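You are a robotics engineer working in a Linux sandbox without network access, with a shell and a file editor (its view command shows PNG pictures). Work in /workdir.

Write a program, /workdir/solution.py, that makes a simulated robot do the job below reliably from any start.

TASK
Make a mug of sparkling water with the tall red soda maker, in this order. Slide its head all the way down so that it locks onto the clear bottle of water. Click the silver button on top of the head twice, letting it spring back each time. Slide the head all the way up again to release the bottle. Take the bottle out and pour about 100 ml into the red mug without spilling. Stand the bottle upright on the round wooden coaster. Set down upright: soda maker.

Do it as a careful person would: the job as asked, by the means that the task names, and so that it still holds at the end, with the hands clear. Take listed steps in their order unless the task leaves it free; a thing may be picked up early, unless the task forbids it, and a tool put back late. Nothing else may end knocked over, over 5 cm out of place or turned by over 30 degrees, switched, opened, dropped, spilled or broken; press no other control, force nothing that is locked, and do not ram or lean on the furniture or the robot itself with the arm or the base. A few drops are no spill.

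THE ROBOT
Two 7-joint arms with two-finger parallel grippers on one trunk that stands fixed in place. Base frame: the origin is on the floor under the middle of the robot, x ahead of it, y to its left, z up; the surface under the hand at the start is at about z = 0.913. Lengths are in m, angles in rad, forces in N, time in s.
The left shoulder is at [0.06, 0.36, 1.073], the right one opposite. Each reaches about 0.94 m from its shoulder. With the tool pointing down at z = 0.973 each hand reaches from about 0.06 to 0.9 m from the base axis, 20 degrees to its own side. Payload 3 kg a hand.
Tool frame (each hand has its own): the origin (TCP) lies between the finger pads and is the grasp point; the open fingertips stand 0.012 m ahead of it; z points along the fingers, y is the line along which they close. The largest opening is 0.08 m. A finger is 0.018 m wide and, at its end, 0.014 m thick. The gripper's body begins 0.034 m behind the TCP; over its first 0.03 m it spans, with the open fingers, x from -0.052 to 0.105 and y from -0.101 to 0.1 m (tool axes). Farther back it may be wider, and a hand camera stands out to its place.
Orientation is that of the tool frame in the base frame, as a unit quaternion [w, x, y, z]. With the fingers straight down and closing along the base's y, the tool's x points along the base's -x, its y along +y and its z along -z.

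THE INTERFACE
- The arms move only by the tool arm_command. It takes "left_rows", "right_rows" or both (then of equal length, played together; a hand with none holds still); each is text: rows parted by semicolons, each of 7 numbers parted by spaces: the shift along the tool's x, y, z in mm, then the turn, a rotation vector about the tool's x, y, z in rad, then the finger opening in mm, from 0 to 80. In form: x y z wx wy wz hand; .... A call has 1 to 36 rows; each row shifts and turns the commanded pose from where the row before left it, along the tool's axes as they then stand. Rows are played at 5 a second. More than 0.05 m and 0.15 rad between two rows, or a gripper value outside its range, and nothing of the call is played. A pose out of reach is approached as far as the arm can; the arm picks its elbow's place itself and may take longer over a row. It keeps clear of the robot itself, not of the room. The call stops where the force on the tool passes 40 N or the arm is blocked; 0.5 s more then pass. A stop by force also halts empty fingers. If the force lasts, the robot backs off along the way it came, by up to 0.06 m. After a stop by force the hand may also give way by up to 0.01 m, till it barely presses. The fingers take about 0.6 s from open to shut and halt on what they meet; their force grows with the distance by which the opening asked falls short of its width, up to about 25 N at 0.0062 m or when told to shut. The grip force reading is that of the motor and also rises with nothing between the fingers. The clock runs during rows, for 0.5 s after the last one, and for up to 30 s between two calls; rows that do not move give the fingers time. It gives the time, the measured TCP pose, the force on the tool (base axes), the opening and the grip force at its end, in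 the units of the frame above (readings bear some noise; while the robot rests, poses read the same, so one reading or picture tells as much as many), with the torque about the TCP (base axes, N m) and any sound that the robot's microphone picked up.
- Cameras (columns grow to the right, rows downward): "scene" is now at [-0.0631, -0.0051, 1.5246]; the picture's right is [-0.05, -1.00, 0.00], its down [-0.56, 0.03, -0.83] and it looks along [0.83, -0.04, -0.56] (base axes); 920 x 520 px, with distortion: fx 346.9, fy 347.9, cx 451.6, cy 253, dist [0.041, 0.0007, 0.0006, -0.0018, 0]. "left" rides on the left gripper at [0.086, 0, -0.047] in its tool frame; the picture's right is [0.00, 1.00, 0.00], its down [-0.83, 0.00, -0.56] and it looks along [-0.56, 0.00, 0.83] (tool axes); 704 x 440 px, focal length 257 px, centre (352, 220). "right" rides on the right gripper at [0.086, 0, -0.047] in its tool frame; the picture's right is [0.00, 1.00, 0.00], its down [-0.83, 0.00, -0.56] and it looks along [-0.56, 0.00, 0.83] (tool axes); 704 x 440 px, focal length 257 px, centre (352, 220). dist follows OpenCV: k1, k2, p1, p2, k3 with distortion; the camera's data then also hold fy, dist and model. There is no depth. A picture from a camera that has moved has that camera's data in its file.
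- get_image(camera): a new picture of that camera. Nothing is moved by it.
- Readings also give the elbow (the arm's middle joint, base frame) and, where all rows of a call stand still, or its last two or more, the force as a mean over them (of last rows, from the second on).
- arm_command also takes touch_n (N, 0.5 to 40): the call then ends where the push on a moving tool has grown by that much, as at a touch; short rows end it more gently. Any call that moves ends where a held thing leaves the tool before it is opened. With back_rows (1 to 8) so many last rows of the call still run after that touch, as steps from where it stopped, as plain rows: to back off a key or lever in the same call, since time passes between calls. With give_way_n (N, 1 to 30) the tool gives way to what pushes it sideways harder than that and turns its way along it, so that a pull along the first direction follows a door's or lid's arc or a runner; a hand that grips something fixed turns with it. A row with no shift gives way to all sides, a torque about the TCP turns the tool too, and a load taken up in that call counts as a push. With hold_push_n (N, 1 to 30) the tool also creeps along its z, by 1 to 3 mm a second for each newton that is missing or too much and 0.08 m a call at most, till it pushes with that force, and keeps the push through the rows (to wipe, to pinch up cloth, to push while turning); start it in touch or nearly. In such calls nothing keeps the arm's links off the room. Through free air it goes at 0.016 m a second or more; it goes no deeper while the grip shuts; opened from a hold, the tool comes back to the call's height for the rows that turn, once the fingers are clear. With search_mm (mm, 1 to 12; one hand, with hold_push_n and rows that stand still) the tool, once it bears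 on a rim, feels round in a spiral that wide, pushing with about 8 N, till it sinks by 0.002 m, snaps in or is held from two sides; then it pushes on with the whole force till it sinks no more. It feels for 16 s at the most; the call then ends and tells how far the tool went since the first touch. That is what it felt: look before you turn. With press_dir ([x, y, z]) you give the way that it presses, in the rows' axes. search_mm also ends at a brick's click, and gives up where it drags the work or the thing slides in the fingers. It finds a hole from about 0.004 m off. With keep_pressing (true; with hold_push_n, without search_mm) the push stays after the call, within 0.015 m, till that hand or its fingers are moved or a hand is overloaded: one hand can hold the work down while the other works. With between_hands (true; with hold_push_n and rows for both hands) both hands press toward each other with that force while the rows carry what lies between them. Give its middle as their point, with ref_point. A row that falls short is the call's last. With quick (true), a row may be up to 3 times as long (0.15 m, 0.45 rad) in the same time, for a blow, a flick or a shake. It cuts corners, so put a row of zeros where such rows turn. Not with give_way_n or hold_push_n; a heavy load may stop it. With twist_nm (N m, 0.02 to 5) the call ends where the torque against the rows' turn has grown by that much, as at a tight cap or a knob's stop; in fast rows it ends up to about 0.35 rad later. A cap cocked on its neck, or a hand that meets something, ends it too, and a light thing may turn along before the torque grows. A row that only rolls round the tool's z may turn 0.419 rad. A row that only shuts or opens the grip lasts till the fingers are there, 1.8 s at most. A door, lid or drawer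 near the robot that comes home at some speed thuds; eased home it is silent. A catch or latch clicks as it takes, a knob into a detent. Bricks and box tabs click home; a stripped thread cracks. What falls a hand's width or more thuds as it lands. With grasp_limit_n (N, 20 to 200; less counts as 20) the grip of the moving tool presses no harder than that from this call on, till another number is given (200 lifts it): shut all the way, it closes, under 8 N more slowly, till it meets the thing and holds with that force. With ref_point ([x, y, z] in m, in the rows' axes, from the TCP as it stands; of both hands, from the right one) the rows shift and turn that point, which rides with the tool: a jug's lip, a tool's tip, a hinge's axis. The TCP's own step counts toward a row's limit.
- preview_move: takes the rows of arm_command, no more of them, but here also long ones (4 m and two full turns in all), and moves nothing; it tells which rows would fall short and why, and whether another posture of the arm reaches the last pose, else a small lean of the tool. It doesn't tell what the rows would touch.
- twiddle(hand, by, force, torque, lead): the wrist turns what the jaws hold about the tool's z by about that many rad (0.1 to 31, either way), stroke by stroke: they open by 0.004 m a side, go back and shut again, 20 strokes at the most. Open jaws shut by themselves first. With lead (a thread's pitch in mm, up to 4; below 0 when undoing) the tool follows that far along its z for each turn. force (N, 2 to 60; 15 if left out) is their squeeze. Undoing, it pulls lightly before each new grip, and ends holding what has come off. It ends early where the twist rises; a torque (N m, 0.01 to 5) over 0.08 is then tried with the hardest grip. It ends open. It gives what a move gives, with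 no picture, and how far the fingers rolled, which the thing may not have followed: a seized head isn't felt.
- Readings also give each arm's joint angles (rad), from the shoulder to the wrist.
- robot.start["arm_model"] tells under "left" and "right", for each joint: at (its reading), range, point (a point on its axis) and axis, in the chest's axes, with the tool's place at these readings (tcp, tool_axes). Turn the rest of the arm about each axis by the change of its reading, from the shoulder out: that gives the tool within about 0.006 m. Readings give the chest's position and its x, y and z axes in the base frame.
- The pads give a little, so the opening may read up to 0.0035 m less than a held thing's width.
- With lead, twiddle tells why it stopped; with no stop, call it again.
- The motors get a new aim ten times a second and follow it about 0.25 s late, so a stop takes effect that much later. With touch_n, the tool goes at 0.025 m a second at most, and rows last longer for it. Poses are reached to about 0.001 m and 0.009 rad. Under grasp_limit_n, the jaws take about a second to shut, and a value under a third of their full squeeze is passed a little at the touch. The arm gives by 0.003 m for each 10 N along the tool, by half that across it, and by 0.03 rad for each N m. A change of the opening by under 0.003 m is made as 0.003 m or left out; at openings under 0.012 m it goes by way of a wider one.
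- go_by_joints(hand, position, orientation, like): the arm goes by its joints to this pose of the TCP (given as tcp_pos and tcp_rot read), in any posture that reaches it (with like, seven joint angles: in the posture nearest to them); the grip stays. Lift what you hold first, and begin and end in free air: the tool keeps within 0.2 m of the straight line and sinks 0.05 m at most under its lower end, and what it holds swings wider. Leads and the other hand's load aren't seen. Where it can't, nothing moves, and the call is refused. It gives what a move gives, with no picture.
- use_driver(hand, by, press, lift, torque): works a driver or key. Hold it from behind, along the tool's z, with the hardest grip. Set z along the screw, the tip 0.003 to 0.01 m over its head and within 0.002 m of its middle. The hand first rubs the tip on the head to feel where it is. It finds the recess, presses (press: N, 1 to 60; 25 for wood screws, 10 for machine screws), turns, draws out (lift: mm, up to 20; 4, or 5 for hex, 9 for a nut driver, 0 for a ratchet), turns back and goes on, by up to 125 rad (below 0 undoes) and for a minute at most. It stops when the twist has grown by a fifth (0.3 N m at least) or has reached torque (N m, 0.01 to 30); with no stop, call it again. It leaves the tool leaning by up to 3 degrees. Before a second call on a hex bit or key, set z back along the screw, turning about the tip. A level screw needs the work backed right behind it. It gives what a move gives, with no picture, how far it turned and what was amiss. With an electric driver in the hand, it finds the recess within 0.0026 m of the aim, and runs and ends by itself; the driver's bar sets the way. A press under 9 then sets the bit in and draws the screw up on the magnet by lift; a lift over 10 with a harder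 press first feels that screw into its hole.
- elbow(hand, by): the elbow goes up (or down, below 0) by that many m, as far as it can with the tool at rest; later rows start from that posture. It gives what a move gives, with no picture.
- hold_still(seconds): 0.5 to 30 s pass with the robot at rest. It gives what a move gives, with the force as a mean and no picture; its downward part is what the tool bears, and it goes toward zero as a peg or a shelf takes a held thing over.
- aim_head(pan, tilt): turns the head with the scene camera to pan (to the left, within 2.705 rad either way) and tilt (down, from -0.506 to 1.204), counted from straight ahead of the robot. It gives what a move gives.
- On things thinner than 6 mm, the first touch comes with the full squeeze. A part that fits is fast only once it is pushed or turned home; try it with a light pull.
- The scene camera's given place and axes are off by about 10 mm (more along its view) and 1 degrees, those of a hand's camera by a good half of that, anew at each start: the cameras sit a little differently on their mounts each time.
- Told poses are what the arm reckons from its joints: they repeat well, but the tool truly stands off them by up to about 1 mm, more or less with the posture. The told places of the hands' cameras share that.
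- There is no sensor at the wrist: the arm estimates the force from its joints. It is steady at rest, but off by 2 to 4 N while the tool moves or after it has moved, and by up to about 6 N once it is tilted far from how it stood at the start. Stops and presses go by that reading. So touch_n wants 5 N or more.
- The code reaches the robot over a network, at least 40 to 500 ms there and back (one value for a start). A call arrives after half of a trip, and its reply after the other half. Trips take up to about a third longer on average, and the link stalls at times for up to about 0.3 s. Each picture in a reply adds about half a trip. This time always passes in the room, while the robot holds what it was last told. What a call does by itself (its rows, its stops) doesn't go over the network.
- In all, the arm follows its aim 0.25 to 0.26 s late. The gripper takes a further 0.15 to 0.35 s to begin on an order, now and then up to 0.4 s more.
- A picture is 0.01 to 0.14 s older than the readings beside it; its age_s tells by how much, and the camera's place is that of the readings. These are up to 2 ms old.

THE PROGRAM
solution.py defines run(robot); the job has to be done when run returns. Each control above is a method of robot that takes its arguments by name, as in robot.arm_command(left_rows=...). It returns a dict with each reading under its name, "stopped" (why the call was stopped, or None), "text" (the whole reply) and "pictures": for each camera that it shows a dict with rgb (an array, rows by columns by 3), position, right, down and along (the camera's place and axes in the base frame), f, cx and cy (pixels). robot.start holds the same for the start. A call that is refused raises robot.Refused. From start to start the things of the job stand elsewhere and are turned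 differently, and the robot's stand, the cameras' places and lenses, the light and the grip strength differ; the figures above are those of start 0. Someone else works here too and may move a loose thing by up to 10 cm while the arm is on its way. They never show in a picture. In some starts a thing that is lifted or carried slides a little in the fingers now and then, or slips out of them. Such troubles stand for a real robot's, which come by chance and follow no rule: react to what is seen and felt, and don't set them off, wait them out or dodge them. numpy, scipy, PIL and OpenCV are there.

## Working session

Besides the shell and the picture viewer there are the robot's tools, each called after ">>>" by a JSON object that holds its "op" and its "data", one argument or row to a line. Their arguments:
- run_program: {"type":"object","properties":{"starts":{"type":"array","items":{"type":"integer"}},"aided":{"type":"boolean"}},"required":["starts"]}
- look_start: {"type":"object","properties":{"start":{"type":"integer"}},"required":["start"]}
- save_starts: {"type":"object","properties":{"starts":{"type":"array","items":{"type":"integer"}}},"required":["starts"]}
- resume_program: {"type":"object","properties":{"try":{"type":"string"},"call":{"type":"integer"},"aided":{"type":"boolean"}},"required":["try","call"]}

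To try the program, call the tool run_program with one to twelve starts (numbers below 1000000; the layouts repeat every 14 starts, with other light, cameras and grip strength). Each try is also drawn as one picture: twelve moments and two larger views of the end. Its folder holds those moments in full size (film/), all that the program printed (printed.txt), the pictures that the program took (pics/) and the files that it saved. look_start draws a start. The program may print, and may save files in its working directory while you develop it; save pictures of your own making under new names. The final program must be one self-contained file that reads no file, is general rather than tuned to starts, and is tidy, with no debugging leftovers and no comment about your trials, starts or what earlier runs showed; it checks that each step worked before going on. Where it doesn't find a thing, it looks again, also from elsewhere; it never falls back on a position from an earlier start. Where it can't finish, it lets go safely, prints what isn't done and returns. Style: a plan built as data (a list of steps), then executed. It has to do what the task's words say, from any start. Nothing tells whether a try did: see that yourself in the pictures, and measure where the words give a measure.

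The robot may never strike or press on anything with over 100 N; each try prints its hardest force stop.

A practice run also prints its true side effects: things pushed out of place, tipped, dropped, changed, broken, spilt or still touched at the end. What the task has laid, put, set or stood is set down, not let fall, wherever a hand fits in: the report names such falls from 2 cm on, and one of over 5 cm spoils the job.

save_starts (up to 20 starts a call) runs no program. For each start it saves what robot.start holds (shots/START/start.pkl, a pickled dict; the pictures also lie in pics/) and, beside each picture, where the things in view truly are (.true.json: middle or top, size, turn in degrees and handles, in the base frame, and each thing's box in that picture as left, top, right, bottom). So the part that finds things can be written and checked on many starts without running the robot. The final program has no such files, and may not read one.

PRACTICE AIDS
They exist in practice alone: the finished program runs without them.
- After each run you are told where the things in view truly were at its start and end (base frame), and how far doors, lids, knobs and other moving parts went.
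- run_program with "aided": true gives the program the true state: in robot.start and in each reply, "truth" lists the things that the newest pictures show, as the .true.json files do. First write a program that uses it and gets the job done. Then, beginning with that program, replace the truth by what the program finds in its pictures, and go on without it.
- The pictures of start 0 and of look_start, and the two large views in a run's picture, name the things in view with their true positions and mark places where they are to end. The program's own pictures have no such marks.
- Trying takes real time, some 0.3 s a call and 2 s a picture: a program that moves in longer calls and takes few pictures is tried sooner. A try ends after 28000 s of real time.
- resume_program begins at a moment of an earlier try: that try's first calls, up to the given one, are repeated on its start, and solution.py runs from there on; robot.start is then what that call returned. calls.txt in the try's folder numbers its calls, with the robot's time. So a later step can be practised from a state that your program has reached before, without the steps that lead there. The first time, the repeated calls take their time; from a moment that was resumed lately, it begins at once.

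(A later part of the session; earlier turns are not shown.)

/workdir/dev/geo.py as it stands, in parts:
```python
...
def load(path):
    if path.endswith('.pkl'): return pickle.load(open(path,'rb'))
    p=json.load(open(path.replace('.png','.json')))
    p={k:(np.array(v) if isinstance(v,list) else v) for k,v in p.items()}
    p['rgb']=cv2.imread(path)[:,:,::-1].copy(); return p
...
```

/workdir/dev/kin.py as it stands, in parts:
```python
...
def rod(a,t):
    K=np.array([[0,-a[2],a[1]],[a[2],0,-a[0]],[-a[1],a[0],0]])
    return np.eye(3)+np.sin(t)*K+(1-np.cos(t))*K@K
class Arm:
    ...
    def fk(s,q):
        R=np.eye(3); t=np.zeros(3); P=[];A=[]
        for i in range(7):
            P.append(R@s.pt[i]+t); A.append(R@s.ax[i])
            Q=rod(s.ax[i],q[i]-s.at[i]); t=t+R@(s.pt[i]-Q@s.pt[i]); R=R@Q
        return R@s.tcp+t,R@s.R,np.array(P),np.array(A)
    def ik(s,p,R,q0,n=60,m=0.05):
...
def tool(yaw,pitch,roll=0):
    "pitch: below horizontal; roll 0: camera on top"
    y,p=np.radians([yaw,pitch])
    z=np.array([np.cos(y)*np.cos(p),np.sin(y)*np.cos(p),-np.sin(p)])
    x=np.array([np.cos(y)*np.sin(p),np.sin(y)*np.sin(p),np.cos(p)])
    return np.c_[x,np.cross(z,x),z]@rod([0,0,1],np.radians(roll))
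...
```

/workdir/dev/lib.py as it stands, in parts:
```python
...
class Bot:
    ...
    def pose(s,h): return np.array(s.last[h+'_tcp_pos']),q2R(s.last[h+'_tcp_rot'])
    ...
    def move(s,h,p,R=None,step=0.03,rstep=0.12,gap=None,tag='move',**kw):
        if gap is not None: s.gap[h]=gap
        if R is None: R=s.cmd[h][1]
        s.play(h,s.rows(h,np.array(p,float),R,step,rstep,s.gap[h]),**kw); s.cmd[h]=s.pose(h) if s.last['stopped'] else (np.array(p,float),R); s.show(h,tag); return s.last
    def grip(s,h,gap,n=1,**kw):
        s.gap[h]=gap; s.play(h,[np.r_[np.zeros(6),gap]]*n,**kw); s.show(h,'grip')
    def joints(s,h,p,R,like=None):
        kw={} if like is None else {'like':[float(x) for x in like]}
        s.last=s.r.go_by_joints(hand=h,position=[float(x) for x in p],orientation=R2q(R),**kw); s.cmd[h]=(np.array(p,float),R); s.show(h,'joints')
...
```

View /workdir/dev/v.png

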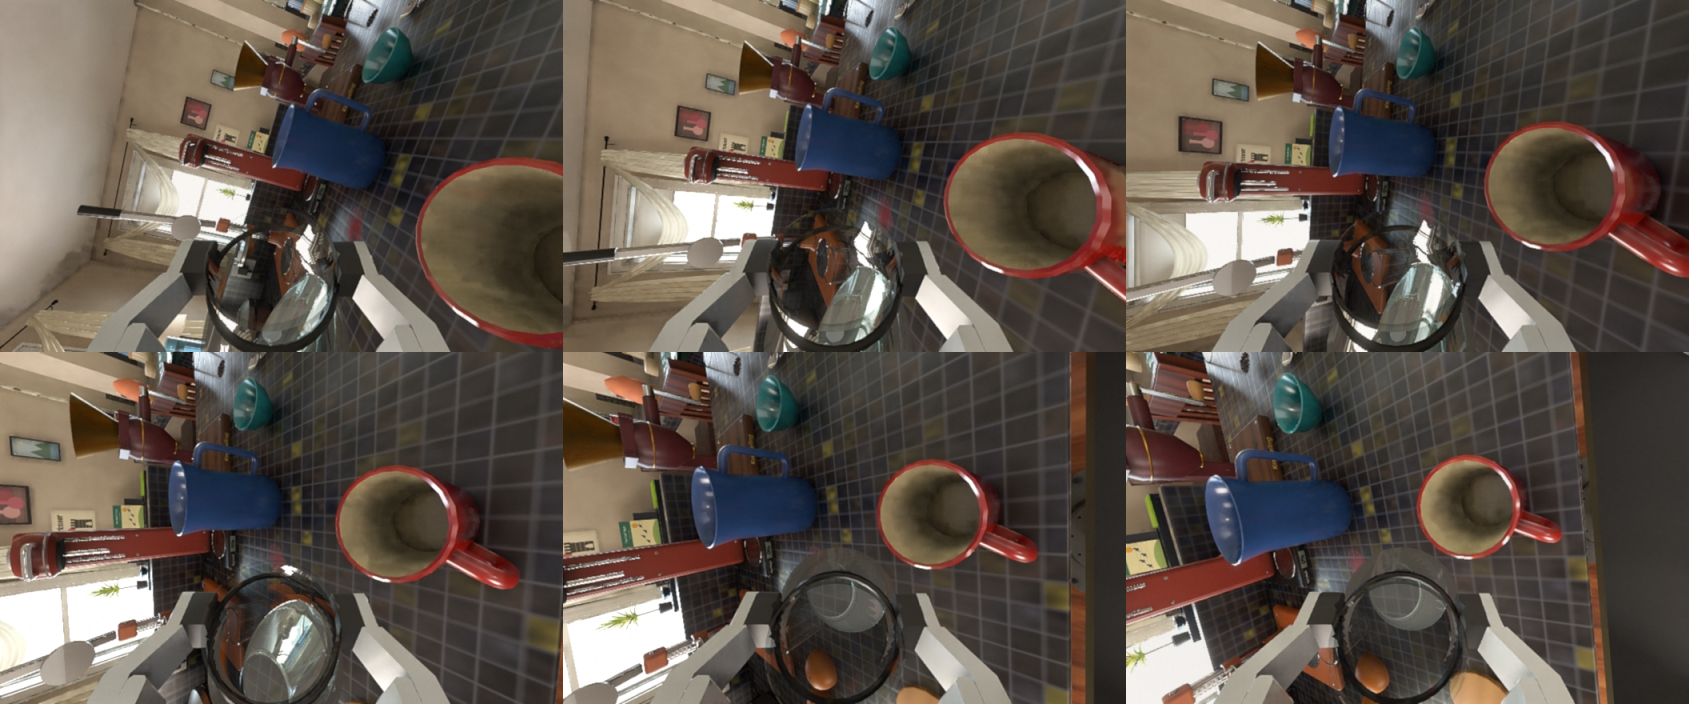

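```bash
cd /workdir; cat > dev/reach.py <<'E'
import sys; sys.path.insert(0,'/workdir/dev')
from lib import *
import json
def layout(i):
    th=[]
    for c in ['scene','left','right']: th+=json.load(open(f'/workdir/shots/{i}/pics/000_{c}.true.json'))['things']
    g=lambda n:[np.array(t['centre'][:2]) for t in th if t['name']==n]
    return g('soda maker bottle')[0],min(g('mug'),key=lambda p:p[0]),g('coaster')[0]
SH=np.array([0.06,0.36])
def heading(p,W=0.34,least=27):
    d=p[:2]-SH; D=np.linalg.norm(d)
    g=np.degrees(np.arccos(np.clip((D*D+0.207**2-W*W)/(2*D*0.207),-1,1)))
    return np.degrees(np.arctan2(d[1],d[0]))+max(g,least)
A=Arm('left')
def follow(q,poses):
    worst=(9,0); lowel=9; p0,R0=A.fk(q)[:2]
    for p,R in poses:
        w=Rot.from_matrix(R0.T@R).as_rotvec(); n=int(max(np.linalg.norm(p-p0)/0.03,np.linalg.norm(w)/0.1))+1
        for k in range(1,n+1):
            q=A.ik(p0+(p-p0)*k/n,R0@Rot.from_rotvec(w*k/n).as_matrix(),q,m=0.0)
            if q is None: return None,None
            m=np.minimum(q-A.rng[:,0],A.rng[:,1]-q); worst=min(worst,(round(float(m.min()),2),int(m.argmin())+1))
        p0,R0=p,R
    return q,worst
def pour(m,yaw,tilt,back,z,al):
    R0=tool(yaw,0); f=R0[:,2]; r=R0[:,1]; T=rod(f,np.radians(tilt))
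    return np.r_[m,z]-r*back-T@R0@[0.012,0.023,0],T@rod([0,0,1],np.radians(-al))@R0
if __name__=='__main__':
  np.set_printoptions(precision=2)
  for i in range(14):
    c,m,k=layout(i); P=lambda dx,z:np.r_[c+[dx,0],z]
    g=max(0,heading(c,least=22))
    q=A.ik(P(-0.2,1.33),tool(g,0),[0.34,-0.2,0.29,2.0,-1.9,0.66,-1.1])
    print(i,c,m,k,'yaws',round(g),round(heading(m)),round(heading(k)))
    for name,poses in [('head',[(P(-.072,1.3),tool(g,0)),(P(-.072,1.2),tool(g,0)),(P(-.072,1.26),tool(g,0)),(P(0,1.23),tool(g,30)),(P(-.11,1.24),tool(g,0)),(P(-.11,1.16),tool(g,0))]),
        ('grasp',[(P(0,1.142),tool(g,0))]),('out',[(P(-.13,1.147),tool(g,0)),(P(-.15,1.24),tool(g,0))]),
        ('pour',[pour(m,heading(m),0,.12,1.25,0),pour(m,heading(m),45,.05,1.18,8),pour(m,heading(m),88,.005,1.045,15)]),
        ('place',[pour(m,heading(m),45,.05,1.18,8),pour(m,heading(m),0,.12,1.25,0),(np.r_[k,1.24],tool(heading(k),0)),(np.r_[k,1.128],tool(heading(k),0))]),
        ('back',[(np.r_[k,1.128]-tool(heading(k),0)[:,2]*.06,tool(heading(k),0))])]:
        q,w=follow(q,poses)
        if q is None: print('   ',name,'FAIL'); break
        if w[0]<0.35 or i in(3,8): print('   ',name,w,q,'wrist',A.fk(q)[2][4])
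E
python3 dev/reach.py
```

```text
0 [ 0.78 -0.17] [ 0.34 -0.19] [0.41 0.18] yaws 0 -36 32
    head FAIL
1 [ 0.78 -0.07] [ 0.29 -0.21] [0.41 0.22] yaws 0 -41 42
    pour (0.23, 5) [ 0.37  0.01  0.86  2.31 -2.25  0.65 -2.17] wrist [ 0.2  -0.04  1.19]
    place (0.23, 5) [ 0.1  -0.64  0.79  2.78 -1.27  1.24 -0.88] wrist [0.21 0.13 1.18]
    back (0.26, 4) [ 0.2  -0.65  0.9   2.75 -1.1   1.36 -0.92] wrist [0.17 0.1  1.18]
2 [0.78 0.03] [ 0.25 -0.2 ] [0.43 0.33] yaws 0 -45 59
    pour (0.19, 5) [ 0.25 -0.15  1.03  2.39 -2.26  0.57 -2.06] wrist [ 0.16 -0.02  1.19]
    place (0.19, 5) [-0.13 -0.61  0.75  2.78 -1.27  1.29 -0.87] wrist [0.27 0.18 1.18]
    back (0.27, 4) [-0.05 -0.61  0.87  2.74 -1.11  1.41 -0.91] wrist [0.24 0.13 1.18]
3 [0.78 0.23] [0.39 0.08] [0.43 0.33] yaws 12 9 60
    head (0.48, 5) [ 0.25 -0.08  0.06  2.28 -2.39  0.79 -0.58] wrist [0.46 0.24 1.23]
    grasp (0.43, 5) [ 0.22  0.25  0.03  1.91 -2.43  0.72 -0.58] wrist [0.57 0.24 1.22]
    out (0.43, 5) [ 0.25 -0.28  0.05  2.31 -2.24  0.66 -0.77] wrist [0.41 0.25 1.3 ]
    pour (0.06, 4) [ 0.3  -0.58  0.67  2.81 -1.51  0.77 -2.34] wrist [0.2  0.13 1.18]
    place (0.06, 4) [-0.14 -0.62  0.77  2.78 -1.26  1.29 -0.88] wrist [0.27 0.18 1.18]
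    back (0.27, 4) [-0.06 -0.62  0.88  2.74 -1.09  1.41 -0.91] wrist [0.24 0.13 1.18]
4 [ 0.83 -0.02] [ 0.34 -0.34] [0.36 0.1 ] yaws 0 -41 19
    place (0.26, 4) [ 0.55 -0.55  0.64  2.77 -1.42  1.26 -0.83] wrist [0.15 0.1  1.19]
    back (0.26, 4) [ 0.65 -0.58  0.75  2.76 -1.24  1.36 -0.87] wrist [0.09 0.08 1.18]
5 [ 0.78 -0.07] [ 0.3  -0.23] [ 0.25 -0.02] yaws 0 -41 -11
    pour (0.26, 5) [ 0.48  0.09  0.75  2.24 -2.25  0.68 -2.22] wrist [ 0.21 -0.06  1.19]
    place (0.26, 5) [ 0.49 -0.78  0.94  2.76 -1.43  0.82 -0.8 ] wrist [0.06 0.08 1.19]
    back (0.23, 4) [ 0.68 -0.86  0.98  2.81 -1.21  0.91 -0.92] wrist [0.   0.1  1.18]
6 [ 0.78 -0.17] [ 0.39 -0.29] [0.38 0.17] yaws 0 -36 33
    head FAIL
7 [ 0.78 -0.07] [ 0.27 -0.13] [0.33 0.15] yaws 0 -40 33
    pour (0.11, 5) [-0.04 -0.59  1.21  2.46 -2.43  0.29 -1.58] wrist [0.15 0.   1.21]
    place (0.12, 5) [ 0.16 -0.95  1.07  2.82 -0.9   1.11 -1.07] wrist [0.12 0.1  1.17]
    back (0.25, 4) [ 0.25 -0.94  1.16  2.75 -0.76  1.26 -1.11] wrist [0.06 0.07 1.17]
8 [0.78 0.03] [ 0.26 -0.13] [0.3  0.35] yaws 0 -41 95
    head (0.59, 5) [ 0.37  0.13  0.23  2.04 -2.27  0.84 -0.71] wrist [0.46 0.09 1.23]
    grasp (0.52, 5) [ 0.33  0.43  0.19  1.67 -2.34  0.74 -0.74] wrist [0.57 0.09 1.21]
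    out (0.52, 5) [ 0.38 -0.05  0.24  2.08 -2.12  0.75 -0.86] wrist [0.42 0.1  1.3 ]
    pour (0.11, 5) [ 0.   -0.59  1.19  2.48 -2.42  0.3  -1.59] wrist [0.14 0.   1.21]
    place (0.12, 5) [-0.38 -0.9   1.14  2.75 -0.6   1.67 -1.1 ] wrist [0.24 0.13 1.17]
    back (0.34, 4) [-0.46 -0.84  1.28  2.59 -0.53  1.78 -1.08] wrist [0.25 0.07 1.17]
9 [ 0.78 -0.17] [ 0.42 -0.12] [0.28 0.1 ] yaws 0 -26 23
    head FAIL
10 [ 0.83 -0.02] [ 0.32 -0.28] [0.4  0.22] yaws 0 -41 43
    pour (0.32, 5) [ 0.71  0.22  0.54  2.08 -2.23  0.68 -2.3 ] wrist [ 0.23 -0.1   1.18]
    place (0.26, 4) [ 0.32 -0.55  0.65  2.78 -1.28  1.41 -0.86] wrist [0.2  0.12 1.19]
    back (0.27, 4) [ 0.39 -0.53  0.77  2.73 -1.13  1.53 -0.87] wrist [0.16 0.08 1.18]
11 [ 0.78 -0.17] [ 0.3  -0.31] [0.41 0.04] yaws 0 -43 -1
    head FAIL
12 [ 0.78 -0.17] [ 0.42 -0.09] [0.37 0.04] yaws 0 -25 1
    head FAIL
13 [0.83 0.08] [ 0.42 -0.17] [0.47 0.07] yaws 2 -29 -3
    pour (0.28, 5) [ 0.49  0.09  0.53  2.22 -2.25  0.67 -2.22] wrist [ 0.3  -0.02  1.19]
    place (0.28, 5) [ 0.38 -0.41  0.44  2.67 -2.13  0.89 -0.56] wrist [0.26 0.13 1.2 ]
    back (0.24, 4) [ 0.46 -0.58  0.49  2.79 -1.96  0.87 -0.62] wrist [0.2  0.14 1.2 ]
```

```bash
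cd /workdir; cat > solution.py <<'E'
import sys; sys.path.insert(0,'/workdir/dev')
from lib import *
from reach import heading, pour
def run(robot):
    b=Bot(robot); h='left'
    log=[]
    b.show=lambda *a:None
    def get(n):
        l=[t for t in b.last['truth'] if t['name']==n]
        return min(l,key=lambda t:t['centre'][0]) if l else None
    seen={}
    def note(tag):
        l=b.last; p,R=b.pose(h)
        for n in ['mug','coaster','soda maker button']:
            t=get(n)
            if t and n in seen and np.abs(np.array(t['centre'])-seen[n]).max()>0.002: print('MOVED',tag,l['t'],n,seen[n],t['centre'])
            if t: seen[n]=np.array(t['centre'])
        t=get('soda maker bottle')
        rel=R.T@(np.array(t['centre'])-p) if t else None
        extra=[x[:200] for x in l['text'].split('\n') if not x.startswith(('t:','left_','right_','chest','head pan','left joints','right joints'))]
        if tag.startswith('c') or extra: print(tag,l['t'],None if rel is None else np.round(rel*1000),t and t['tilt'],l[h+'_finger_gap'],l[h+'_gripper_force'],extra)
    def mv(tag,*a,**k): b.move(h,*a,**k); note(tag)
    note('s')
    c=np.array(get('soda maker bottle')['centre']); c[2]=0
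    g=max(-10,heading(c,least=22))
    b.joints(h,c+[-0.2,0,1.33],tool(g,0),like=[0.7,0.3,-0.3,1.8,-2.4,0.6,-0.4]); note('j')
    mv('a',c+[-0.12,0,1.142],tool(g,0))
    c=np.array(get('soda maker bottle')['centre']); c[2]=0
    mv('a',c+[-0.03,0,1.142]); mv('a',c+[-0.003,0,1.142],step=0.006)
    b.grip(h,0); note('cgrip')
    mv('clift',c+[-0.003,0,1.147],step=0.003)
    mv('cout',c+[-0.13,0,1.147],step=0.015)
    mv('cup',c+[-0.15,0.02,1.24],step=0.02)
    m=seen['mug'][:2]; y=heading(m,0.38,35)
    mv('cmug',*pour(m,y,0,.12,1.25,0),step=0.025)
    mv('c45',*pour(m,y,45,.05,1.18,8),step=0.02,rstep=0.08)
    mv('c70',*pour(m,y,70,.01,1.07,15),step=0.02,rstep=0.05)
    b.last=robot.hold_still(seconds=8); note('chold')
    mv('c45',*pour(m,y,45,.05,1.18,8),step=0.02,rstep=0.08)
    mv('c0',*pour(m,y,0,.12,1.25,0),step=0.02,rstep=0.08)
    k=seen['coaster'][:2]; R=tool(heading(k,0.38),0)
    mv('ccoa',np.r_[k,1.24],R,step=0.025); k=seen['coaster'][:2]
    mv('clow',np.r_[k,1.14],R); mv('cdown',np.r_[k,1.127],step=0.003)
    b.grip(h,80); mv('b',np.r_[k,1.128]-R[:,2]*0.06)
E
```

```text
(no output)
```

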